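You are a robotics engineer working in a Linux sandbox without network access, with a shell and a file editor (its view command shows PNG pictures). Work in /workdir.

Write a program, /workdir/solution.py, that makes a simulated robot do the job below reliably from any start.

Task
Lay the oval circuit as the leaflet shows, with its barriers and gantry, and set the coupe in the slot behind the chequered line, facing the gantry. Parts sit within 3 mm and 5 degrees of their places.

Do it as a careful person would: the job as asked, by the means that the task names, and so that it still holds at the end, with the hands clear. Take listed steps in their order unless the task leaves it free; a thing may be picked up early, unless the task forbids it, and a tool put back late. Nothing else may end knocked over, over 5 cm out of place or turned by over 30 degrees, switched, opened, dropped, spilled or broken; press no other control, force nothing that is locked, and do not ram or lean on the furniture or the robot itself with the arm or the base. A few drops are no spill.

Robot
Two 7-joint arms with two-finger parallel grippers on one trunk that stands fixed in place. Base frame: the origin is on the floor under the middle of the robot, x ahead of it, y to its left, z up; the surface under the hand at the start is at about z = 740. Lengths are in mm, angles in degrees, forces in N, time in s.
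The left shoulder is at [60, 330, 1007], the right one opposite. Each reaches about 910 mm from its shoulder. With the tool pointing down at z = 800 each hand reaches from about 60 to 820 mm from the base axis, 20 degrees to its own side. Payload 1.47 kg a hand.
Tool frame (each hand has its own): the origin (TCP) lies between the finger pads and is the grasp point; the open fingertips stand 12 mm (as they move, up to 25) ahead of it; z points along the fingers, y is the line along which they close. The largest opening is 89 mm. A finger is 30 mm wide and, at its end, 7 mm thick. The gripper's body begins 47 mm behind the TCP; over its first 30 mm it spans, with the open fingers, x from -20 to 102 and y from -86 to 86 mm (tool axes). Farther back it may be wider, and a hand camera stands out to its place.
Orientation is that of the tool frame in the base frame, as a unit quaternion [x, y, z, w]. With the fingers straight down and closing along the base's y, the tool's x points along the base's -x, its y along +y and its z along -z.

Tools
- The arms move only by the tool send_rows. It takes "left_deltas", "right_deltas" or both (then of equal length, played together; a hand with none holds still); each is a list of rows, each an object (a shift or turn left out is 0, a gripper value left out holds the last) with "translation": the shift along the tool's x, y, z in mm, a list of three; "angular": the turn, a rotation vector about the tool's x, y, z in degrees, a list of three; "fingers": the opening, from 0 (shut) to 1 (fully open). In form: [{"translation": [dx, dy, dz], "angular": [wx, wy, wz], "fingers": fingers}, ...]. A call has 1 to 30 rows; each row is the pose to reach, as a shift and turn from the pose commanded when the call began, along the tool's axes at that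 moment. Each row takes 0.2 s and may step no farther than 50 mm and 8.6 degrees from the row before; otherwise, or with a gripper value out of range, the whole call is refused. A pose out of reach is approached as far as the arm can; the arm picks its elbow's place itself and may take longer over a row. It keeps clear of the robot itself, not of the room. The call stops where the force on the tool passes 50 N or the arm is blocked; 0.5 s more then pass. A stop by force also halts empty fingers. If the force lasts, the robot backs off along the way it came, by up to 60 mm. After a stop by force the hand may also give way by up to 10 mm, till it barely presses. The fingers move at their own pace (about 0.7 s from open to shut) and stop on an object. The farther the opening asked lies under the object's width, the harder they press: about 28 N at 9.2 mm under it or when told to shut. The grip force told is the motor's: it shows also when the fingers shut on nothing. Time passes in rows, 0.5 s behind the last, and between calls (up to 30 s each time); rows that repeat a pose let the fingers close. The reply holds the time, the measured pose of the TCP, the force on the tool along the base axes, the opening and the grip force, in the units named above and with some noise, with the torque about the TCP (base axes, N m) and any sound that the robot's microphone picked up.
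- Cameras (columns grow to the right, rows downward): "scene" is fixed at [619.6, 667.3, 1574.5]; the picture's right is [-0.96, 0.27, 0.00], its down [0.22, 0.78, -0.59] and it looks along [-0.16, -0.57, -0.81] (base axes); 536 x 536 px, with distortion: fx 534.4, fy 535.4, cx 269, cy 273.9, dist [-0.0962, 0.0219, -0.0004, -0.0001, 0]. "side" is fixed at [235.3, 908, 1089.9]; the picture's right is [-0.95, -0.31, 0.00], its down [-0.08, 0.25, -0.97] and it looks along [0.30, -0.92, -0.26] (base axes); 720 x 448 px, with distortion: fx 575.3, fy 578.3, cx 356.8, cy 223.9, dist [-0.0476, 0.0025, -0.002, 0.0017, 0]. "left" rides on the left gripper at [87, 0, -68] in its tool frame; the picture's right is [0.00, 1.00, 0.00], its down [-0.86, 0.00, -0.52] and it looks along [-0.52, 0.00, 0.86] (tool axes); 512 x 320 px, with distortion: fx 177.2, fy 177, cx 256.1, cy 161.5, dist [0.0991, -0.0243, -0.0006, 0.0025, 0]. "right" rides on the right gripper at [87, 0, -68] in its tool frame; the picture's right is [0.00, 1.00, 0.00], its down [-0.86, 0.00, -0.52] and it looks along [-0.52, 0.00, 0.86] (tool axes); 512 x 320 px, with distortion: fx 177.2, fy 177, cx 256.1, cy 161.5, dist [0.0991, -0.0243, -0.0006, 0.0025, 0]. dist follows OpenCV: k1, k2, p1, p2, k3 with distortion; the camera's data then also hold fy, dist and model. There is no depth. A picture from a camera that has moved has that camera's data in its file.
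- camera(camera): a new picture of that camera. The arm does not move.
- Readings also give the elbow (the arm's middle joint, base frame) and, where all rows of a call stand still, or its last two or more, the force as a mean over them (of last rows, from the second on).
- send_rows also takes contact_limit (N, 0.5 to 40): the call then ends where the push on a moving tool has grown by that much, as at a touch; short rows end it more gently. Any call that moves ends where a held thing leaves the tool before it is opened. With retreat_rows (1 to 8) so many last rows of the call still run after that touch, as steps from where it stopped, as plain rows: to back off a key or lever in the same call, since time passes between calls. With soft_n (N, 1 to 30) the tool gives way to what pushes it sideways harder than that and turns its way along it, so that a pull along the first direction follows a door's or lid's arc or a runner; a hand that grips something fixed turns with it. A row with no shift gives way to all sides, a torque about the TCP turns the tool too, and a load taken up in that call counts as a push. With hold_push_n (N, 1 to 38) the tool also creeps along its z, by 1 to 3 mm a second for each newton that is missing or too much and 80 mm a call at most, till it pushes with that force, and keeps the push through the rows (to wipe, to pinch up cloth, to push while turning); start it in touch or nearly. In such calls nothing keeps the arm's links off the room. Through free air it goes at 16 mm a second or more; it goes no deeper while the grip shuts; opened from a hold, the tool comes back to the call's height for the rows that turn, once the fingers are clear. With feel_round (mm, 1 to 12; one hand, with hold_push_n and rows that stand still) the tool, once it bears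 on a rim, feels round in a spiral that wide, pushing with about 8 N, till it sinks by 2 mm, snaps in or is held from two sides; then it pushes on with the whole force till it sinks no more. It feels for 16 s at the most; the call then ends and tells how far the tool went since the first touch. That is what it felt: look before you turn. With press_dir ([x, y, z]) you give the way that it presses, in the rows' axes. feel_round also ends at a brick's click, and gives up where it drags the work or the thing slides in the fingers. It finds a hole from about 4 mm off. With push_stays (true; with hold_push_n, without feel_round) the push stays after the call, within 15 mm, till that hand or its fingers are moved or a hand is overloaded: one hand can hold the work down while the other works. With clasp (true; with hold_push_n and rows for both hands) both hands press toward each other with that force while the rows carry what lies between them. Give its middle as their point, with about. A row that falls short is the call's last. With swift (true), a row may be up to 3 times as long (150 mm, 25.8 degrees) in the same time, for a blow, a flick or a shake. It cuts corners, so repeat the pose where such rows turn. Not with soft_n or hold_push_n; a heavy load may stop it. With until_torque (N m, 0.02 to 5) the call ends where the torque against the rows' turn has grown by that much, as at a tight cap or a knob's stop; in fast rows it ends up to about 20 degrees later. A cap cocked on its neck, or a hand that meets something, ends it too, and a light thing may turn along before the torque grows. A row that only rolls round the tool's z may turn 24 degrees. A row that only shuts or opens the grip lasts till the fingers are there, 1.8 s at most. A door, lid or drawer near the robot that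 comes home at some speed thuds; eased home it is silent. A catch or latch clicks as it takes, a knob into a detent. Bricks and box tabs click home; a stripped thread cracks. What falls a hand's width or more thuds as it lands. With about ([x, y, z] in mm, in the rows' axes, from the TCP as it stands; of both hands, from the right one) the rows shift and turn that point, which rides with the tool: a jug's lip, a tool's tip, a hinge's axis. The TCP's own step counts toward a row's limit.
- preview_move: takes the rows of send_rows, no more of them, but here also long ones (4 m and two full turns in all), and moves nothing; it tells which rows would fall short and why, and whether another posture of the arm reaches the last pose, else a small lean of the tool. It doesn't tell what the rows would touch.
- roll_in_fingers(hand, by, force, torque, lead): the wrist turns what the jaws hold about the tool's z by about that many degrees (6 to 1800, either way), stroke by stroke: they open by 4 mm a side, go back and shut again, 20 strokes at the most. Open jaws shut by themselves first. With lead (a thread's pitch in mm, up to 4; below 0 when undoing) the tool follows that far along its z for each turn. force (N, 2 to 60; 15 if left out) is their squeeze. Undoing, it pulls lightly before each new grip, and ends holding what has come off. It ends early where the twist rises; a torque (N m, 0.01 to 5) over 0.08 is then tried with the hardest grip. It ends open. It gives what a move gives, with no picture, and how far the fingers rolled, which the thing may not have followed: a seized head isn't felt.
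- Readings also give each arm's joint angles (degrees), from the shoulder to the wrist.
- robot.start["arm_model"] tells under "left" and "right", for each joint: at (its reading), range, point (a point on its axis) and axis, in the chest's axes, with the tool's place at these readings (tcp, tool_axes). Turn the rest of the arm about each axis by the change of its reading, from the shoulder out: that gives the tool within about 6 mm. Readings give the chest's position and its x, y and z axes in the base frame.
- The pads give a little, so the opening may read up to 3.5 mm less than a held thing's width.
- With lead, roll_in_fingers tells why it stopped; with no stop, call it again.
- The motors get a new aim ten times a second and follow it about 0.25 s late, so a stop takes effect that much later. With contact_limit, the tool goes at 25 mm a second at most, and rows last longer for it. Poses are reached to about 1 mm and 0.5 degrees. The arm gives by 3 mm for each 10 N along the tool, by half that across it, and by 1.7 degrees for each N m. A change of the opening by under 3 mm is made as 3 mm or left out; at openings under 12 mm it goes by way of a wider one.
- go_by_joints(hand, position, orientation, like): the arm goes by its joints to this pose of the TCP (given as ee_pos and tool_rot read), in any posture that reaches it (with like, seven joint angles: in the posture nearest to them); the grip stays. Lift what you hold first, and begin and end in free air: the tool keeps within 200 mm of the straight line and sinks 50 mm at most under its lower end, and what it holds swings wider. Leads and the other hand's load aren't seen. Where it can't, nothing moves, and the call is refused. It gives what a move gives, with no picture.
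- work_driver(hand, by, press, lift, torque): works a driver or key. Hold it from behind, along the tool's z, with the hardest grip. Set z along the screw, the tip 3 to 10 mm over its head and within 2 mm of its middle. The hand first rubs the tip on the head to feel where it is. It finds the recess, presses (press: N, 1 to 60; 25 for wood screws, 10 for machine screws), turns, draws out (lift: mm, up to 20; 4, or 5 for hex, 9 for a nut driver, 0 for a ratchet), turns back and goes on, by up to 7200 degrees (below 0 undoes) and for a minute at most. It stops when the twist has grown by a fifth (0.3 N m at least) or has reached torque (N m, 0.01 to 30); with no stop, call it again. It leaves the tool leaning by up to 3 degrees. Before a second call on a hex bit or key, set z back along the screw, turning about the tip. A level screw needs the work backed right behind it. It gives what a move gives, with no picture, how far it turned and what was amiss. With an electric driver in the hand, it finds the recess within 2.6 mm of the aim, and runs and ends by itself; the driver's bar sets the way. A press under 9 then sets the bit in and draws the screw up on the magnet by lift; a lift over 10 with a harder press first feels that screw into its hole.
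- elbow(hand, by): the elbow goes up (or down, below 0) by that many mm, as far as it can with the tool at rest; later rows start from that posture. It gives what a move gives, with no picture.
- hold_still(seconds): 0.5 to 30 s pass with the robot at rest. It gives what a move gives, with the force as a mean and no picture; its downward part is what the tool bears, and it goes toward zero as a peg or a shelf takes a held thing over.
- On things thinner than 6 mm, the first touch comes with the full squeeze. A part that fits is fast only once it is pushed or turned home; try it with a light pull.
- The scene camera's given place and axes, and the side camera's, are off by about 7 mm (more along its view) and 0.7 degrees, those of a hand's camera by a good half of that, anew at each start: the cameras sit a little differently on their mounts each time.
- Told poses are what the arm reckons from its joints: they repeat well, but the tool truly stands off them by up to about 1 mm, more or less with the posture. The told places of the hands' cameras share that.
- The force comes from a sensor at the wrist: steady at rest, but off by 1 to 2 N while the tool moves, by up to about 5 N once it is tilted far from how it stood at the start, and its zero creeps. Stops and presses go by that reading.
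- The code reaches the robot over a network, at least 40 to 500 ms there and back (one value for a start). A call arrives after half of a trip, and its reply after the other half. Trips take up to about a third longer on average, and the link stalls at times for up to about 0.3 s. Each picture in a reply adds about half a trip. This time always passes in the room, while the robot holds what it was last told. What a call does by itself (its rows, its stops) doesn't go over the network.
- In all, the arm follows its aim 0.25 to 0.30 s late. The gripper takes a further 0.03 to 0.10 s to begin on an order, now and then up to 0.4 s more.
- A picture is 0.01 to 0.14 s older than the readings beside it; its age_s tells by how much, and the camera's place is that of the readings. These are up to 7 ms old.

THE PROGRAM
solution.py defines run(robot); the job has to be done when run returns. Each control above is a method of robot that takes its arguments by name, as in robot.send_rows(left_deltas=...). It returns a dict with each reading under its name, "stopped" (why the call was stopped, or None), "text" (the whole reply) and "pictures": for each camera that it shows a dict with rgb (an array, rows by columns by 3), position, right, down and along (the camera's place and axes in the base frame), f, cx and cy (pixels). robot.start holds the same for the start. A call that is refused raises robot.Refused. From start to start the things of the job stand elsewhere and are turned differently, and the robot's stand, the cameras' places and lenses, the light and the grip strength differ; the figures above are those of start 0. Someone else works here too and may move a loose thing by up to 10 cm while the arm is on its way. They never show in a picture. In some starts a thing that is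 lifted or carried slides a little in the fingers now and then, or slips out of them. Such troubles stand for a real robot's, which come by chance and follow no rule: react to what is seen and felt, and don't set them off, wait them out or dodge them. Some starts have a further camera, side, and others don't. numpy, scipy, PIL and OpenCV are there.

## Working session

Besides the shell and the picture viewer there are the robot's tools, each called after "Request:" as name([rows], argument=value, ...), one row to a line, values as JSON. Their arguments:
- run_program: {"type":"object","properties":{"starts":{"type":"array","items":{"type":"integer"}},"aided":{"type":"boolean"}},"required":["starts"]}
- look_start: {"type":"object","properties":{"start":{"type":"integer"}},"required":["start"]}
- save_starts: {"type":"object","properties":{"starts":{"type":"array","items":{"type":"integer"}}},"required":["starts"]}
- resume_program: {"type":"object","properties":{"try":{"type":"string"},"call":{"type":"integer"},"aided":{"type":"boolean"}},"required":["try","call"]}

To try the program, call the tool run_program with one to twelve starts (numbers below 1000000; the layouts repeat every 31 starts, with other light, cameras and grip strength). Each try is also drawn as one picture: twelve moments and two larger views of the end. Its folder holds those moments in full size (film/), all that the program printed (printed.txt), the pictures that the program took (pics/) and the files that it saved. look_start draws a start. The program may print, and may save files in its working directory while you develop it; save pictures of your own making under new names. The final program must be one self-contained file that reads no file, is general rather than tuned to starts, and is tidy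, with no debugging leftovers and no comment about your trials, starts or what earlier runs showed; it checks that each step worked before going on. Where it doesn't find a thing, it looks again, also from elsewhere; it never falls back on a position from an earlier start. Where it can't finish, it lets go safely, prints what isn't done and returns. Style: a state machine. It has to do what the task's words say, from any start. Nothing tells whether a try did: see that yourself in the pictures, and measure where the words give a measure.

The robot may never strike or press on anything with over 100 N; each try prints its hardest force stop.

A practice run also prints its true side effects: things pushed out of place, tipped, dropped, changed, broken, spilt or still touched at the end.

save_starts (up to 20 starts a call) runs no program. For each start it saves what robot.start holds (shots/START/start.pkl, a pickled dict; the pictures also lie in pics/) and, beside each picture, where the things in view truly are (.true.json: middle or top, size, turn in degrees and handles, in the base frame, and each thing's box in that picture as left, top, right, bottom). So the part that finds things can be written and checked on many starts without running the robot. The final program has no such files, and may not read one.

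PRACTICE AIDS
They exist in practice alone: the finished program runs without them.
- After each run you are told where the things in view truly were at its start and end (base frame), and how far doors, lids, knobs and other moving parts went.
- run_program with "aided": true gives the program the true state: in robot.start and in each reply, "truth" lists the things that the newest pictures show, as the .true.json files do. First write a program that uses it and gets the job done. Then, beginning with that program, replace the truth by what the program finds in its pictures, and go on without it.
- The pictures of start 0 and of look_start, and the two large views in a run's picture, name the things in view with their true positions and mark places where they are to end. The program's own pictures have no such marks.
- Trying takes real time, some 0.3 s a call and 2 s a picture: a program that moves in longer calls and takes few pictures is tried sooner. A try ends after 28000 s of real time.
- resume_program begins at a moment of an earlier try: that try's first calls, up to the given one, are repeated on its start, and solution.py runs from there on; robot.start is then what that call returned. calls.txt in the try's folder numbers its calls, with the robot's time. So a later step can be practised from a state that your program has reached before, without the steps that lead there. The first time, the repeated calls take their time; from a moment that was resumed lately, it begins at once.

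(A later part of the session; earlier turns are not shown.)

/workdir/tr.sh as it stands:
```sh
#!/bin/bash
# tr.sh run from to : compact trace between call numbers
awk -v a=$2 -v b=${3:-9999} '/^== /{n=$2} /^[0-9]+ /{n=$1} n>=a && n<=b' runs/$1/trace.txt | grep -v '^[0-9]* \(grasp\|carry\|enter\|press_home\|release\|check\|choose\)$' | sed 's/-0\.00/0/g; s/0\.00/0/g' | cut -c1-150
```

Request:
run_program(starts=[205,211,212,213,214,215,216,217,218,219,220,221], aided=true)

```text
start 205: the program ran to its end; ended at 711 s after 361 calls; force stops 0; side effects: none; picture: runs/025_start205/film.png
truly, at the start (base frame, mm): curved track piece middle [475.0, -341.0, 755.0], turned -90.0 degrees; crash barrier middle [731.0, -215.0, 754.0], turned -90.0 degrees; curved track piece middle [518.0, 343.0, 755.0], turned -103.0 degrees; crash barrier middle [730.0, 165.0, 754.0], turned -90.0 degrees; curved track piece middle [571.0, -341.0, 755.0], turned -90.0 degrees; crash barrier middle [747.0, -412.0, 754.0], turned 115.0 degrees; curved track piece middle [522.0, 100.0, 755.0], turned 77.0 degrees; crash barrier middle [730.0, 310.0, 754.0], turned -90.0 degrees; short track piece middle [644.0, 257.0, 751.0], turned -63.0 degrees; short track piece middle [439.0, -185.0, 751.0], turned 62.0 degrees; start gantry middle [680.0, 360.0, 774.0], turned -21.0 degrees; racing coupe middle [665.0, -391.0, 759.0], turned -90.0 degrees; circuit work board middle [590.0, -25.0, 745.0], turned -90.0 degrees
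truly, at the end (base frame, mm): curved track piece middle [526.0, 93.0, 755.0], turned -135.0 degrees; crash barrier middle [656.0, -164.0, 764.0], turned 45.0 degrees; curved track piece middle [633.0, 94.0, 755.0], turned 135.0 degrees; crash barrier middle [506.0, 115.0, 764.0], turned -135.0 degrees; curved track piece middle [528.0, -144.0, 755.0], turned -45.0 degrees; crash barrier middle [505.0, -164.0, 764.0], turned -45.0 degrees; curved track piece middle [634.0, -142.0, 755.0], turned 45.0 degrees; crash barrier middle [655.0, 115.0, 764.0], turned 135.0 degrees; short track piece middle [495.0, 7.0, 751.0], turned -90.0 degrees; short track piece middle [495.0, -58.0, 751.0], turned 90.0 degrees; start gantry middle [665.0, -71.0, 784.0], turned -90.0 degrees; racing coupe middle [665.0, -13.0, 764.0], turned -90.0 degrees
A curve slipped out of the fingers.
A barrier slipped out of the fingers.
The circuit is laid and the coupe is in its slot.

start 211: the program ran to its end; ended at 572 s after 345 calls; force stops 0; side effects: none; picture: runs/025_start211/film.png
truly, at the start (base frame, mm): curved track piece middle [395.0, -149.0, 755.0], turned -76.0 degrees; crash barrier middle [631.0, -215.0, 754.0], turned -90.0 degrees; curved track piece middle [338.0, 322.0, 755.0], turned -100.0 degrees; crash barrier middle [630.0, 165.0, 754.0], turned -90.0 degrees; curved track piece middle [471.0, -341.0, 755.0], turned -90.0 degrees; crash barrier middle [640.0, -407.0, 754.0], turned 18.0 degrees; curved track piece middle [471.0, 289.0, 755.0], turned -90.0 degrees; crash barrier middle [609.0, 334.0, 754.0], turned 104.0 degrees; short track piece middle [397.0, 25.0, 751.0], turned 52.0 degrees; short track piece middle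 [571.0, -155.0, 751.0], turned -91.0 degrees; start gantry middle [551.0, 326.0, 774.0], turned -10.0 degrees; racing coupe middle [565.0, -391.0, 759.0], turned -90.0 degrees; circuit work board middle [490.0, -25.0, 745.0], turned -90.0 degrees; terminal track middle [582.0, -25.0, 758.0], turned -90.0 degrees
truly, at the end (base frame, mm): curved track piece middle [534.0, -142.0, 755.0], turned 45.0 degrees; crash barrier middle [405.0, -166.0, 764.0], turned -44.0 degrees; curved track piece middle [427.0, 93.0, 755.0], turned -135.0 degrees; crash barrier middle [405.0, 115.0, 764.0], turned -135.0 degrees; curved track piece middle [428.0, -145.0, 755.0], turned -44.0 degrees; crash barrier middle [556.0, -165.0, 764.0], turned 46.0 degrees; curved track piece middle [533.0, 95.0, 755.0], turned 135.0 degrees; crash barrier middle [555.0, 116.0, 764.0], turned 135.0 degrees; short track piece middle [395.0, 7.0, 751.0], turned -90.0 degrees; short track piece middle [395.0, -58.0, 751.0], turned -91.0 degrees; start gantry middle [565.0, -69.0, 784.0], turned -90.0 degrees; racing coupe middle [566.0, -12.0, 764.0], turned -90.0 degrees; circuit work board middle [490.0, -25.0, 745.0], turned -90.0 degrees
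The circuit is laid and the coupe is in its slot.

start 212: the program ran to its end; ended at 657 s after 418 calls; force stops 0; side effects: none; picture: runs/025_start212/film.png
truly, at the start (base frame, mm): curved track piece middle [445.0, 6.0, 755.0], turned 78.0 degrees; crash barrier middle [731.0, -65.0, 754.0], turned -90.0 degrees; curved track piece middle [485.0, 244.0, 755.0], turned -2.0 degrees; crash barrier middle [730.0, 315.0, 754.0], turned -90.0 degrees; curved track piece middle [511.0, -303.0, 755.0], turned 95.0 degrees; crash barrier middle [731.0, -210.0, 754.0], turned -90.0 degrees; curved track piece middle [505.0, 395.0, 755.0], turned 57.0 degrees; crash barrier middle [730.0, 460.0, 754.0], turned -90.0 degrees; short track piece middle [660.0, 296.0, 751.0], turned -73.0 degrees; short track piece middle [553.0, 55.0, 751.0], turned 93.0 degrees; start gantry middle [675.0, 411.0, 774.0], turned -177.0 degrees; racing coupe middle [651.0, -221.0, 759.0], turned 89.0 degrees; circuit work board middle [590.0, 125.0, 745.0], turned -90.0 degrees; terminal track middle [682.0, 125.0, 758.0], turned -90.0 degrees
truly, at the end (base frame, mm): curved track piece middle [631.0, 7.0, 755.0], turned 46.0 degrees; crash barrier middle [505.0, 266.0, 764.0], turned -134.0 degrees; curved track piece middle [632.0, 244.0, 755.0], turned 134.0 degrees; crash barrier middle [655.0, 265.0, 764.0], turned 134.0 degrees; curved track piece middle [525.0, 7.0, 755.0], turned -46.0 degrees; crash barrier middle [652.0, -14.0, 764.0], turned 46.0 degrees; curved track piece middle [526.0, 244.0, 755.0], turned -135.0 degrees; crash barrier middle [503.0, -14.0, 764.0], turned -46.0 degrees; short track piece middle [494.0, 93.0, 751.0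], turned 89.0 degrees; short track piece middle [495.0, 158.0, 751.0], turned 90.0 degrees; start gantry middle [662.0, 79.0, 784.0], turned -91.0 degrees; racing coupe middle [662.0, 137.0, 764.0], turned -91.0 degrees
Setback with a coupe: it did not go in
A coupe slipped out of the fingers.
The circuit is laid and the coupe is in its slot.

start 213: the program ran to its end; ended at 623 s after 367 calls; force stops 0; side effects: none; picture: runs/025_start213/film.png
truly, at the start (base frame, mm): curved track piece middle [442.0, -109.0, 755.0], turned -116.0 degrees; crash barrier middle [731.0, -215.0, 754.0], turned -90.0 degrees; curved track piece middle [475.0, 289.0, 755.0], turned -90.0 degrees; crash barrier middle [730.0, 165.0, 754.0], turned -90.0 degrees; curved track piece middle [491.0, -348.0, 755.0], turned 49.0 degrees; crash barrier middle [731.0, -360.0, 754.0], turned -90.0 degrees; curved track piece middle [571.0, 289.0, 755.0], turned -90.0 degrees; crash barrier middle [730.0, 310.0, 754.0], turned -90.0 degrees; short track piece middle [540.0, 127.0, 751.0], turned 116.0 degrees; short track piece middle [653.0, -225.0, 751.0], turned 91.0 degrees; start gantry middle [694.0, 332.0, 774.0], turned -171.0 degrees; racing coupe middle [658.0, -375.0, 759.0], turned -175.0 degrees; circuit work board middle [590.0, -25.0, 745.0], turned -90.0 degrees
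truly, at the end (base frame, mm): curved track piece middle [634.0, -142.0, 755.0], turned 45.0 degrees; crash barrier middle [656.0, -164.0, 764.0], turned 45.0 degrees; curved track piece middle [526.0, 92.0, 755.0], turned -135.0 degrees; crash barrier middle [655.0, 115.0, 764.0], turned 135.0 degrees; curved track piece middle [528.0, -144.0, 755.0], turned -45.0 degrees; crash barrier middle [506.0, -165.0, 764.0], turned -45.0 degrees; curved track piece middle [633.0, 94.0, 755.0], turned 135.0 degrees; crash barrier middle [505.0, 115.0, 764.0], turned -135.0 degrees; short track piece middle [495.0, -58.0, 751.0], turned 90.0 degrees; short track piece middle [495.0, 8.0, 751.0], turned 90.0 degrees; start gantry middle [665.0, -70.0, 784.0], turned 90.0 degrees; racing coupe middle [665.0, -12.0, 764.0], turned -90.0 degrees
The circuit is laid and the coupe is in its slot.

start 214: the program ran to its end; ended at 594 s after 347 calls; force stops 0; side effects: none; picture: runs/025_start214/film.png
truly, at the start (base frame, mm): curved track piece middle [477.0, -389.0, 755.0], turned 76.0 degrees; crash barrier middle [731.0, -165.0, 754.0], turned -90.0 degrees; curved track piece middle [475.0, 339.0, 755.0], turned -90.0 degrees; crash barrier middle [730.0, 215.0, 754.0], turned -90.0 degrees; curved track piece middle [508.0, -28.0, 755.0], turned -27.0 degrees; crash barrier middle [751.0, -299.0, 753.0], turned -39.0 degrees; curved track piece middle [618.0, 173.0, 755.0], turned -9.0 degrees; crash barrier middle [730.0, 360.0, 754.0], turned -90.0 degrees; short track piece middle [449.0, 122.0, 751.0], turned -77.0 degrees; short track piece middle [623.0, -218.0, 751.0], turned 68.0 degrees; start gantry middle [665.0, 390.0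, 774.0], turned 0.0 degrees; racing coupe middle [665.0, -341.0, 759.0], turned -90.0 degrees; circuit work board middle [590.0, 25.0, 745.0], turned -90.0 degrees; terminal track middle [682.0, 25.0, 758.0], turned -90.0 degrees
truly, at the end (base frame, mm): curved track piece middle [528.0, -94.0, 755.0], turned -45.0 degrees; crash barrier middle [655.0, -114.0, 764.0], turned 45.0 degrees; curved track piece middle [526.0, 143.0, 755.0], turned -135.0 degrees; crash barrier middle [655.0, 165.0, 764.0], turned 135.0 degrees; curved track piece middle [634.0, -92.0, 755.0], turned 45.0 degrees; crash barrier middle [505.0, 165.0, 764.0], turned -135.0 degrees; curved track piece middle [633.0, 144.0, 755.0], turned 135.0 degrees; crash barrier middle [506.0, -116.0, 764.0], turned -45.0 degrees; short track piece middle [495.0, 57.0, 751.0], turned 90.0 degrees; short track piece middle [495.0, -8.0, 751.0], turned 90.0 degrees; start gantry middle [665.0, -20.0, 784.0], turned -90.0 degrees; racing coupe middle [664.0, 38.0, 764.0], turned -90.0 degrees
The circuit is laid and the coupe is in its slot.

start 215: the program ran to its end; ended at 674 s after 382 calls; force stops 0; side effects: none; picture: runs/025_start215/film.png
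truly, at the start (base frame, mm): curved track piece middle [452.0, -236.0, 755.0], turned 135.0 degrees; crash barrier middle [681.0, -65.0, 754.0], turned -90.0 degrees; curved track piece middle [442.0, 392.0, 755.0], turned -11.0 degrees; crash barrier middle [680.0, 315.0, 754.0], turned -90.0 degrees; curved track piece middle [422.0, -2.0, 755.0], turned 88.0 degrees; crash barrier middle [681.0, -210.0, 754.0], turned -90.0 degrees; curved track piece middle [443.0, 263.0, 755.0], turned -175.0 degrees; crash barrier middle [696.0, 483.0, 753.0], turned 19.0 degrees; short track piece middle [528.0, 524.0, 751.0], turned -174.0 degrees; short track piece middle [508.0, 67.0, 751.0], turned -79.0 degrees; start gantry middle [615.0, 490.0, 774.0], turned 0.0 degrees; racing coupe middle [613.0, -259.0, 759.0], turned -96.0 degrees; circuit work board middle [540.0, 125.0, 745.0], turned -90.0 degrees; terminal track middle [632.0, 125.0, 758.0], turned -90.0 degrees
truly, at the end (base frame, mm): curved track piece middle [477.0, 243.0, 755.0], turned -135.0 degrees; crash barrier middle [455.0, -15.0, 764.0], turned -45.0 degrees; curved track piece middle [477.0, 7.0, 755.0], turned -45.0 degrees; crash barrier middle [606.0, 265.0, 764.0], turned 135.0 degrees; curved track piece middle [584.0, 7.0, 755.0], turned 45.0 degrees; crash barrier middle [605.0, -15.0, 764.0], turned 45.0 degrees; curved track piece middle [583.0, 244.0, 755.0], turned 135.0 degrees; crash barrier middle [456.0, 266.0, 764.0], turned -135.0 degrees; short track piece middle [445.0, 93.0, 751.0], turned -90.0 degrees; short track piece middle [445.0, 158.0, 751.0], turned -90.0 degrees; start gantry middle [616.0, 79.0, 784.0], turned -90.0 degrees; racing coupe middle [615.0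, 138.0, 764.0], turned -90.0 degrees
The circuit is laid and the coupe is in its slot.

start 216: the program ran to its end; ended at 684 s after 375 calls; force stops 0; side effects: none; picture: runs/025_start216/film.png
truly, at the start (base frame, mm): curved track piece middle [408.0, -172.0, 755.0], turned 87.0 degrees; crash barrier middle [681.0, -115.0, 754.0], turned -90.0 degrees; curved track piece middle [473.0, 193.0, 755.0], turned 130.0 degrees; crash barrier middle [681.0, 265.0, 754.0], turned -90.0 degrees; curved track piece middle [521.0, -241.0, 755.0], turned -90.0 degrees; crash barrier middle [681.0, -260.0, 754.0], turned -90.0 degrees; curved track piece middle [434.0, 501.0, 755.0], turned 91.0 degrees; crash barrier middle [687.0, 478.0, 754.0], turned 111.0 degrees; short track piece middle [604.0, 272.0, 751.0], turned -85.0 degrees; short track piece middle [494.0, -7.0, 751.0], turned 57.0 degrees; start gantry middle [598.0, 457.0, 774.0], turned 0.0 degrees; racing coupe middle [616.0, -228.0, 757.0], turned 22.0 degrees; circuit work board middle [540.0, 75.0, 745.0], turned -90.0 degrees; terminal track middle [632.0, 75.0, 758.0], turned -90.0 degrees
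truly, at the end (base frame, mm): curved track piece middle [477.0, 192.0, 755.0], turned -135.0 degrees; crash barrier middle [456.0, -65.0, 764.0], turned -45.0 degrees; curved track piece middle [585.0, -42.0, 755.0], turned 45.0 degrees; crash barrier middle [606.0, 214.0, 764.0], turned 135.0 degrees; curved track piece middle [478.0, -44.0, 755.0], turned -45.0 degrees; crash barrier middle [606.0, -65.0, 764.0], turned 45.0 degrees; curved track piece middle [583.0, 193.0, 755.0], turned 135.0 degrees; crash barrier middle [456.0, 214.0, 764.0], turned -135.0 degrees; short track piece middle [445.0, 107.0, 751.0], turned -90.0 degrees; short track piece middle [446.0, 42.0, 751.0], turned -90.0 degrees; start gantry middle [615.0, 29.0, 784.0], turned 90.0 degrees; racing coupe middle [616.0, 88.0, 764.0], turned -90.0 degrees
The circuit is laid and the coupe is in its slot.

start 217: the program ran to its end; ended at 649 s after 392 calls; force stops 0; side effects: none; picture: runs/025_start217/film.png
truly, at the start (base frame, mm): curved track piece middle [425.0, -291.0, 755.0], turned -90.0 degrees; crash barrier middle [681.0, -165.0, 754.0], turned -90.0 degrees; curved track piece middle [390.0, 299.0, 755.0], turned 94.0 degrees; crash barrier middle [680.0, 215.0, 754.0], turned -90.0 degrees; curved track piece middle [521.0, -291.0, 755.0], turned -90.0 degrees; crash barrier middle [695.0, -318.0, 753.0], turned 170.0 degrees; curved track piece middle [521.0, 339.0, 755.0], turned -90.0 degrees; crash barrier middle [680.0, 360.0, 754.0], turned -90.0 degrees; short track piece middle [453.0, 152.0, 751.0], turned 112.0 degrees; short track piece middle [427.0, -110.0, 751.0], turned -50.0 degrees; start gantry middle [615.0, 390.0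, 774.0], turned 0.0 degrees; racing coupe middle [615.0, -341.0, 759.0], turned -90.0 degrees; circuit work board middle [540.0, 25.0, 745.0], turned -90.0 degrees; terminal track middle [632.0, 25.0, 758.0], turned -90.0 degrees
truly, at the end (base frame, mm): curved track piece middle [476.0, 143.0, 755.0], turned -135.0 degrees; crash barrier middle [606.0, -114.0, 764.0], turned 45.0 degrees; curved track piece middle [583.0, 144.0, 755.0], turned 135.0 degrees; crash barrier middle [606.0, 165.0, 764.0], turned 135.0 degrees; curved track piece middle [584.0, -92.0, 755.0], turned 45.0 degrees; crash barrier middle [455.0, 165.0, 764.0], turned -135.0 degrees; curved track piece middle [478.0, -93.0, 755.0], turned -45.0 degrees; crash barrier middle [456.0, -115.0, 764.0], turned -44.0 degrees; short track piece middle [445.0, 58.0, 751.0], turned -90.0 degrees; short track piece middle [445.0, -8.0, 751.0], turned -89.0 degrees; start gantry middle [615.0, -20.0, 784.0], turned -90.0 degrees; racing coupe middle [615.0, 37.0, 764.0], turned -90.0 degrees
The circuit is laid and the coupe is in its slot.

start 218: the program ran to its end; ended at 586 s after 326 calls; force stops 0; side effects: none; picture: runs/025_start218/film.png
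truly, at the start (base frame, mm): curved track piece middle [475.0, -341.0, 755.0], turned -90.0 degrees; crash barrier middle [731.0, -215.0, 754.0], turned -90.0 degrees; curved track piece middle [499.0, 121.0, 755.0], turned 167.0 degrees; crash barrier middle [730.0, 165.0, 754.0], turned -90.0 degrees; curved track piece middle [571.0, -341.0, 755.0], turned -90.0 degrees; crash barrier middle [731.0, -360.0, 754.0], turned -90.0 degrees; curved track piece middle [529.0, 267.0, 755.0], turned 19.0 degrees; crash barrier middle [739.0, 305.0, 754.0], turned 100.0 degrees; short track piece middle [665.0, 230.0, 751.0], turned -90.0 degrees; short track piece middle [553.0, -96.0, 751.0], turned 168.0 degrees; start gantry middle [665.0, 340.0, 774.0], turned 0.0 degrees; racing coupe middle [652.0, -349.0, 758.0], turned -116.0 degrees; circuit work board middle [590.0, -25.0, 745.0], turned -90.0 degrees; terminal track middle [682.0, -25.0, 758.0], turned -90.0 degrees
truly, at the end (base frame, mm): curved track piece middle [526.0, 92.0, 755.0], turned -135.0 degrees; crash barrier middle [656.0, -164.0, 764.0], turned 45.0 degrees; curved track piece middle [635.0, -142.0, 755.0], turned 45.0 degrees; crash barrier middle [505.0, 115.0, 764.0], turned -135.0 degrees; curved track piece middle [528.0, -144.0, 755.0], turned -45.0 degrees; crash barrier middle [506.0, -166.0, 764.0], turned -45.0 degrees; curved track piece middle [632.0, 95.0, 755.0], turned 135.0 degrees; crash barrier middle [655.0, 116.0, 764.0], turned 135.0 degrees; short track piece middle [495.0, -58.0, 751.0], turned -90.0 degrees; short track piece middle [496.0, 7.0, 751.0], turned -90.0 degrees; start gantry middle [665.0, -70.0, 784.0], turned -90.0 degrees; racing coupe middle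 [665.0, -12.0, 764.0], turned -90.0 degrees
The circuit is laid and the coupe is in its slot.

start 219: the program ran to its end; ended at 556 s after 344 calls; force stops 0; side effects: none; picture: runs/025_start219/film.png
truly, at the start (base frame, mm): curved track piece middle [453.0, -147.0, 755.0], turned 135.0 degrees; crash barrier middle [670.0, -67.0, 754.0], turned 89.0 degrees; curved track piece middle [387.0, 400.0, 755.0], turned 87.0 degrees; crash barrier middle [680.0, 265.0, 754.0], turned -90.0 degrees; curved track piece middle [441.0, 47.0, 755.0], turned -77.0 degrees; crash barrier middle [670.0, -322.0, 754.0], turned 91.0 degrees; curved track piece middle [532.0, 261.0, 755.0], turned 87.0 degrees; crash barrier middle [682.0, 481.0, 754.0], turned 127.0 degrees; short track piece middle [538.0, 422.0, 751.0], turned -19.0 degrees; short track piece middle [596.0, -93.0, 751.0], turned 174.0 degrees; start gantry middle [615.0, 440.0, 774.0], turned 0.0 degrees; racing coupe middle [602.0, -340.0, 757.0], turned 50.0 degrees; circuit work board middle [540.0, 75.0, 745.0], turned -90.0 degrees; terminal track middle [632.0, 75.0, 758.0], turned -90.0 degrees
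truly, at the end (base frame, mm): curved track piece middle [584.0, -42.0, 755.0], turned 45.0 degrees; crash barrier middle [455.0, -63.0, 764.0], turned -45.0 degrees; curved track piece middle [476.0, 194.0, 755.0], turned -135.0 degrees; crash barrier middle [606.0, 215.0, 764.0], turned 135.0 degrees; curved track piece middle [478.0, -42.0, 755.0], turned -45.0 degrees; crash barrier middle [605.0, -64.0, 764.0], turned 45.0 degrees; curved track piece middle [583.0, 194.0, 755.0], turned 135.0 degrees; crash barrier middle [455.0, 216.0, 764.0], turned -135.0 degrees; short track piece middle [445.0, 108.0, 751.0], turned -90.0 degrees; short track piece middle [445.0, 44.0, 751.0], turned -90.0 degrees; start gantry middle [615.0, 30.0, 784.0], turned -90.0 degrees; racing coupe middle [616.0, 88.0, 764.0], turned -89.0 degrees
The circuit is laid and the coupe is in its slot.

start 220: the program ran to its end; ended at 478 s after 335 calls; force stops 0; side effects: none; picture: runs/025_start220/film.png
truly, at the start (base frame, mm): curved track piece middle [416.0, -323.0, 755.0], turned 92.0 degrees; crash barrier middle [668.0, -326.0, 754.0], turned 13.0 degrees; curved track piece middle [465.0, -8.0, 755.0], turned -56.0 degrees; crash barrier middle [680.0, 115.0, 754.0], turned -90.0 degrees; curved track piece middle [521.0, -391.0, 755.0], turned -90.0 degrees; crash barrier middle [681.0, -410.0, 754.0], turned -90.0 degrees; curved track piece middle [433.0, 349.0, 755.0], turned 117.0 degrees; crash barrier middle [675.0, 314.0, 754.0], turned 121.0 degrees; short track piece middle [406.0, 138.0, 751.0], turned 104.0 degrees; short track piece middle [595.0, -229.0, 751.0], turned -62.0 degrees; start gantry middle [596.0, 265.0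, 774.0], turned -149.0 degrees; racing coupe middle [615.0, -430.0, 761.0], turned -130.0 degrees; circuit work board middle [540.0, -75.0, 745.0], turned -90.0 degrees; terminal track middle [632.0, -75.0, 758.0], turned -90.0 degrees; circuit leaflet middle [827.0, 43.0, 873.0], turned -93.0 degrees
truly, at the end (base frame, mm): curved track piece middle [476.0, 43.0, 755.0], turned -135.0 degrees; crash barrier middle [605.0, -214.0, 764.0], turned 45.0 degrees; curved track piece middle [584.0, -192.0, 755.0], turned 45.0 degrees; crash barrier middle [455.0, 65.0, 764.0], turned -135.0 degrees; curved track piece middle [478.0, -193.0, 755.0], turned -45.0 degrees; crash barrier middle [456.0, -214.0, 764.0], turned -45.0 degrees; curved track piece middle [583.0, 44.0, 755.0], turned 135.0 degrees; crash barrier middle [605.0, 65.0, 764.0], turned 135.0 degrees; short track piece middle [445.0, -42.0, 751.0], turned 90.0 degrees; short track piece middle [445.0, -107.0, 751.0], turned -90.0 degrees; start gantry middle [615.0, -121.0, 784.0], turned -90.0 degrees; racing coupe middle [614.0, -62.0, 764.0], turned -90.0 degrees; circuit work board middle [540.0, -75.0, 745.0], turned -90.0 degrees
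The circuit is laid and the coupe is in its slot.

start 221: the program ran to its end; ended at 744 s after 387 calls; force stops 0; side effects: none; picture: runs/025_start221/film.png
truly, at the start (base frame, mm): curved track piece middle [475.0, -291.0, 755.0], turned -90.0 degrees; crash barrier middle [731.0, -165.0, 754.0], turned -90.0 degrees; curved track piece middle [475.0, 339.0, 755.0], turned -90.0 degrees; crash barrier middle [726.0, 180.0, 754.0], turned -94.0 degrees; curved track piece middle [564.0, -219.0, 755.0], turned 92.0 degrees; crash barrier middle [731.0, -310.0, 754.0], turned -90.0 degrees; curved track piece middle [571.0, 339.0, 755.0], turned -90.0 degrees; crash barrier middle [730.0, 360.0, 754.0], turned -90.0 degrees; short track piece middle [505.0, 177.0, 751.0], turned 140.0 degrees; short track piece middle [482.0, -13.0, 751.0], turned 52.0 degrees; start gantry middle [671.0, 408.0, 774.0], turned 103.0 degrees; racing coupe middle [665.0, -341.0, 759.0], turned -90.0 degrees; circuit work board middle [590.0, 25.0, 745.0], turned -90.0 degrees; terminal track middle [682.0, 25.0, 758.0], turned -90.0 degrees
truly, at the end (base frame, mm): curved track piece middle [528.0, -94.0, 755.0], turned -45.0 degrees; crash barrier middle [506.0, -115.0, 764.0], turned -45.0 degrees; curved track piece middle [527.0, 142.0, 755.0], turned -135.0 degrees; crash barrier middle [655.0, 165.0, 764.0], turned 135.0 degrees; curved track piece middle [634.0, -92.0, 755.0], turned 45.0 degrees; crash barrier middle [656.0, -114.0, 764.0], turned 45.0 degrees; curved track piece middle [633.0, 144.0, 755.0], turned 135.0 degrees; crash barrier middle [506.0, 165.0, 764.0], turned -135.0 degrees; short track piece middle [495.0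, 57.0, 751.0], turned 90.0 degrees; short track piece middle [495.0, -8.0, 751.0], turned 90.0 degrees; start gantry middle [665.0, -21.0, 784.0], turned 90.0 degrees; racing coupe middle [665.0, 37.0, 764.0], turned -89.0 degrees
A short straight slipped out of the fingers.
A barrier slipped out of the fingers.
The circuit is laid and the coupe is in its slot.
```

```bash
cd /workdir; python sm.py 025; grep -n 'host terminal' runs/025_start212/trace.txt | cut -c1-100 | tail -12; n=$(grep '== .*coupe at' runs/025_start212/trace.txt | head -1 | cut -d' ' -f2); ./tr.sh 025_start212 $n | grep -v examine | head -70
```

```text
205 calls 361 appr 15 pecks 13 slip 2 lose 2 setb 0 retry 0 divert 0 amiss 0 | OK  crashba d1.4 a0 t0; curvedtr d1.1 a0 t0
211 calls 345 appr 14 pecks 14 slip 0 lose 0 setb 0 retry 0 divert 0 amiss 0 | OK  startga d2.0 a0 t0; curvedtr d1.3 a1 t0
212 calls 418 appr 17 pecks 16 slip 1 lose 1 setb 1 retry 1 divert 1 amiss 0 | BAD curvedtr d3.3 a1 t0; crashba d3.3 a1 t0
213 calls 367 appr 15 pecks 13 slip 0 lose 1 setb 0 retry 0 divert 0 amiss 0 | OK  crashba d1.4 a0 t0; curvedtr d1.1 a0 t0
214 calls 347 appr 14 pecks 13 slip 0 lose 0 setb 0 retry 0 divert 0 amiss 0 | OK  crashba d1.4 a0 t0; curvedtr d1.1 a0 t0
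215 calls 382 appr 16 pecks 13 slip 0 lose 1 setb 0 retry 0 divert 0 amiss 0 | OK  crashba d1.4 a0 t0; curvedtr d1.3 a0 t0
216 calls 375 appr 16 pecks 15 slip 0 lose 1 setb 0 retry 0 divert 0 amiss 0 | OK  curvedtr d1.7 a0 t0; crashba d1.6 a0 t0
217 calls 392 appr 17 pecks 14 slip 0 lose 1 setb 0 retry 0 divert 0 amiss 0 | OK  curvedtr d1.7 a0 t0; crashba d1.4 a0 t0
218 calls 326 appr 13 pecks 13 slip 0 lose 0 setb 0 retry 0 divert 0 amiss 0 | OK  crashba d1.4 a0 t0; crashba d1.4 a0 t0
219 calls 344 appr 13 pecks 15 slip 0 lose 0 setb 0 retry 0 divert 0 amiss 0 | BAD curvedtr d2.5 a0 t0; crashba d2.1 a0 t0
220 calls 335 appr 13 pecks 15 slip 0 lose 0 setb 0 retry 0 divert 0 amiss 0 | OK  curvedtr d1.7 a0 t0; crashba d1.6 a0 t0
221 calls 387 appr 17 pecks 13 slip 2 lose 3 setb 0 retry 0 divert 0 amiss 0 | OK  curvedtr d1.7 a0 t0; crashba d1.4 a0 t0
25:    host terminal track 0.78 13092 [-0.07 -0.01 0.06] [-0.07 -0.01 0.06]
28:    host terminal track 0.79 16317 [0.03 -0.00 0.02] [-0.03 -0.01 0.08]
35:    host terminal track 0.79 13182 [0.13 0.17 0.10] [0.10 0.16 0.18]
59:    host terminal track 0.64 13446 [-0.36 -0.20 -0.05] [-0.27 -0.04 0.13]
62:    host terminal track 0.00 0 [0.00 0.00 0.00] [-0.27 -0.04 0.13]
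69:    host terminal track 0.67 15451 [-0.68 -0.07 0.00] [-0.95 -0.11 0.13]
267:    host terminal track 0.69 15748 [1.00 0.25 0.05] [0.05 0.15 0.18]
270:    host terminal track 0.68 19020 [0.04 -0.05 -0.03] [0.09 0.10 0.15]
277:    host terminal track 0.69 14447 [-0.11 0.03 0.03] [-0.02 0.12 0.18]
299:    host terminal track 0.74 11378 [0.07 0.01 0.00] [0.05 0.14 0.18]
333:    host terminal track 0.68 15047 [-0.35 -2.85 -0.93] [-0.29 -2.71 -0.75]
342:    host terminal track 0.60 5914 [-0.09 0.12 -0.06] [-0.38 -2.59 -0.81]
== 322 approach right coupe at [61.5 -346.5 4.73 88.8 -0.94 -5.07] -> [-125.0 -175.0 135.0] lean 0 open 51
    refresh coupe 0.72 [0.06 -0.19 0 0 0 -0.70]
    hold 31.90 0.44 3148 [-0.43 0 -0.29 0 -0.01 0] [0.27 0.65 0 0 0 0.11]
    path 14 24.02
332 set_down
== 339 approach left coupe at [-125.6 -174.7 1.15 134.8 -3.30 0] -> coupe lean 0 open 51
    refresh coupe 0.73 [0.17 -0.06 0 0 0 -0.10]
    hold 31.90 0.56 3201 [0.26 0 0.10 0 -0.01 0] [0.40 0.06 0 0 0 0.12]
    path 32 39.97
    load 0.56 3110 [-1.69 -0.06 -0.43 -0.11 3.51 0.16] px 1.72
    host terminal track 0.74 11378 [0.07 0.01 0] [0.05 0.14 0.18]
351 enter_slot
    pin -3.42 2.10 False
356 retry
    SETBACK it did not go in
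357 divert
    path 8 31.48
358 set_down
== 365 approach left coupe at [-0.21 25.1 1.16 -89.6 -3.30 0] -> coupe lean 0 open 51
    refresh coupe 0.75 [0.22 0.04 0 0 0 0.01]
    hold 31.90 0.58 3481 [0.15 0 -0.19 0 0.04 0] [0.03 -0.12 0 0 0 -0.27]
    path 6 31.04
374 recover
    LOSE coupe [-1.60 24.3 26.5 -90.1 -2.46 0.02]
376 look_for_missing
    search coupe 1 2 3s [4.72 24.6 1.16 -94.5 -3.30 0]
== 381 approach left coupe at [4.72 24.6 1.16 -94.5 -3.30 0] -> coupe lean 0 open 51
    refresh coupe 0.72 [0.05 0.09 0 0 0 0.13]
    hold 31.90 0.65 3487 [-0.01 0 -0.11 0 0.04 0] [0.42 0 0 0 0 0.17]
    path 7 31.03
    load 0.52 3518 [0.26 0.03 0.11 0.14 0.47 -0.01] px 0.27
    host terminal track 0.68 15047 [-0.35 -2.85 -0.93] [-0.29 -2.71 -0.75]
391 enter_slot
    pin -0.61 0.20 True
    peck [0 0] [0.03 0.44 2.78] [-0.07 0.24 -2.62] False -0.10
    seat [0.18 -2.31 1.20 0.37 0.05 -0.60] [0.30 0.10 0.50] True
    host terminal track 0.60 5914 [-0.09 0.12 -0.06] [-0.38 -2.59 -0.81]
405 inspect
417 finish
418 report
```

```bash
cd /workdir; ls; wc -l src/*.py; python tt.py 025_start212 349 392 gantry
```

```text
an1.py
base2.py
base_explore.py
build.sh
cal.py
cal5.pkl
cal7.pkl
cal7.py
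core.py
d1.py
dev.py
dv.py
e.py
ed1.py
ex1.py
ex2.py
ex3.py
ex4.py
ex5.py
ex6.py
ex7.py
ex8.py
fin.py
final.py
final_v1.py
g1.py
g10.py
g2.py
g3.py
g4.py
g5.py
g6.py
g7.py
g8.py
g9.py
geo.py
h1.pkl
h1.py
head.txt
hold
kin.py
l1.py
leaf.py
m1.py
m2.py
m3.py
m4.py
mk.sh
mont.py
off.py
p1.py
p2.py
p3.py
pics
q1.py
q2.py
q3.py
q4.py
q5.py
rec.py
rp.py
rr.py
ruler.py
runs
shots
sm.py
solution.py
src
src_old1
src_old2
src_old3
src_old4
src_old5
start0
survey.pkl
t1.py
t2.py
t3.py
t4.py
t5.py
tab.py
tr.sh
ts.sh
tt.py
tune.py
v
    72 src/a_geometry.py
   231 src/b_models.py
   199 src/c_vision.py
   138 src/d_mat.py
   213 src/e_finding.py
   259 src/f_arm.py
   375 src/g_planning.py
   548 src/h_job.py
  2035 total
349 se l 26 [-27.2  -4.1  60. ] [-110.   -0.    0.] o 31.9 g 26.5 F [0.1, 0.1, 0.0]  
350 se l 6 [-9.9 25.7 62.1] [-90.  -0.   0.] o 31.9 g 25.8 F [0.2, 0.4, -0.4]  
351 cam [([76, -46, 38], -90, 0)]
352 se l 11 [74.8 15.4 47.9] [-90.  -0.  -0.] o 31.9 g 25.2 F [0.1, 0.1, -0.2]  
353 cam =
354 se l 2 [71.3 13.4 50.5] [-90.   3.   0.] o 31.9 g 26.1 F [2.8, 0.2, 0.5]  
355 se l 6 [71.1 13.3 42.6] [-90.   3.   0.] o 31.9 g 26.3 F [2.3, 1.7, 2.1]  
356 se l 1 [70.5 12.4 45.7] [-90.   3.  -0.] o 31.9 g 26.0 F [0.6, 0.5, 0.3]  
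357 se l 1 [70.4 12.9 48.8] [-90.   3.  -0.] o 31.9 g 25.9 F [0.3, -0.1, 0.2]  
358 se l 8 [-1.  27.  54.3] [-90.  -0.  -0.] o 31.9 g 25.5 F [0.3, 0.2, -0.2]  
359 se l 2 [-0.4 27.  39.5] [-90.  -0.   0.] o 31.9 g 25.9 F [0.6, 0.1, -0.3]  
360 se l 7 [-0.9 27.5 32.1] [-90.  -0.   0.] o 31.9 g 25.4 F [0.5, 0.0, 0.4] stopped in row 7 (left hand): the forc 
361 se l 1 [-1.  27.5 32. ] [-90.  -0.   0.] o 46.0 g 0.1 F [0.4, 0.2, 0.2]  
362 se l 3 [-1.3 26.8 64.8] [-90.  -0.   0.] o 46.0 g 0.1 F [0.2, 0.2, 0.3]  
363 cam [([72, -46, 38], -91, 0)]
364 se l 12 [ -0.4  27.  135.2] [-150.   -0.    0.] o 46.0 g 0.0 F [0.1, -0.9, 0.1]  
365 cam =
366 go l 0 [1.000e-01 3.060e+01 1.358e+02] [150.   2.   3.] o 46.0 g 0.0 F [0.7, -0.2, 0.5]  
367 cam =
368 se l 12 [ 0.3 30.5 64.2] [91.  3.  0.] o 50.2 g 0.0 F [0.1, 0.0, -0.1]  
369 cam =
370 se l 1 [-0.4 29.7 56.4] [91.  3.  0.] o 50.2 g 0.0 F [-0.1, 0.1, -0.1]  
371 se l 5 [-0.3 28.7 32.3] [90.  3.  0.] o 50.2 g 0.0 F [0.1, 0.1, 0.1]  
372 se l 1 [-0.4 28.7 32.3] [90.  3.  0.] o 31.9 g 25.8 F [0.1, 0.1, 0.1]  
373 cam =
374 se l 6 [-2.  27.4 57.7] [90.  2.  0.] o 20.1 g 0.0 F [-0.1, -0.5, -0.6] stopped in row 4 (left hand): the held 
375 se l 1 [-2.1 27.5 57.8] [90.  2.  0.] o 37.2 g 0.1 F [0.1, 0.1, 0.0]  
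376 se l 3 [-2.5 28.7 90. ] [90.  2.  0.] o 37.2 g 0.1 F [0.1, 0.2, -0.4]  
377 se l 2 [ -2.5  28.9 134.1] [90.  2.  0.] o 37.2 g 0.0 F [-0.5, 0.0, -0.4]  
378 go l 0 [ -1.9  24.4 135.1] [-44.   0.   0.] o 37.2 g 0.0 F [0.2, 0.2, -0.2]  
379 cam =
380 go l 0 [ -2.   24.6 135. ] [-119.    0.    0.] o 37.2 g 0.0 F [0.2, 0.3, -0.2]  
381 cam =
382 go l 0 [  5.7  30.2 134.8] [146.   2.   3.] o 37.2 g 0.1 F [0.2, -0.2, 0.0]  
383 cam =
384 se l 12 [ 4.2 30.1 64.6] [86.  3.  0.] o 50.2 g 0.0 F [0.0, -0.1, -0.2]  
385 cam =
386 se l 1 [ 4.7 29.6 56.8] [86.  3.  0.] o 50.2 g 0.1 F [-0.1, -0.1, -0.1]  
387 se l 5 [ 4.9 28.2 32. ] [86.  3.  0.] o 50.2 g 0.0 F [0.3, -0.1, -0.1]  
388 se l 1 [ 4.9 28.2 32.4] [86.  3.  0.] o 31.9 g 25.7 F [0.1, -0.1, 0.0]  
389 cam =
390 se l 7 [-10.2  24.9  62.2] [90. -0.  0.] o 31.9 g 26.5 F [0.2, 0.2, -0.1]  
391 cam =
392 se l 11 [72.1 15.8 48.3] [89.  0.  0.] o 31.9 g 25.9 F [0.4, 0.1, 0.0]  
```

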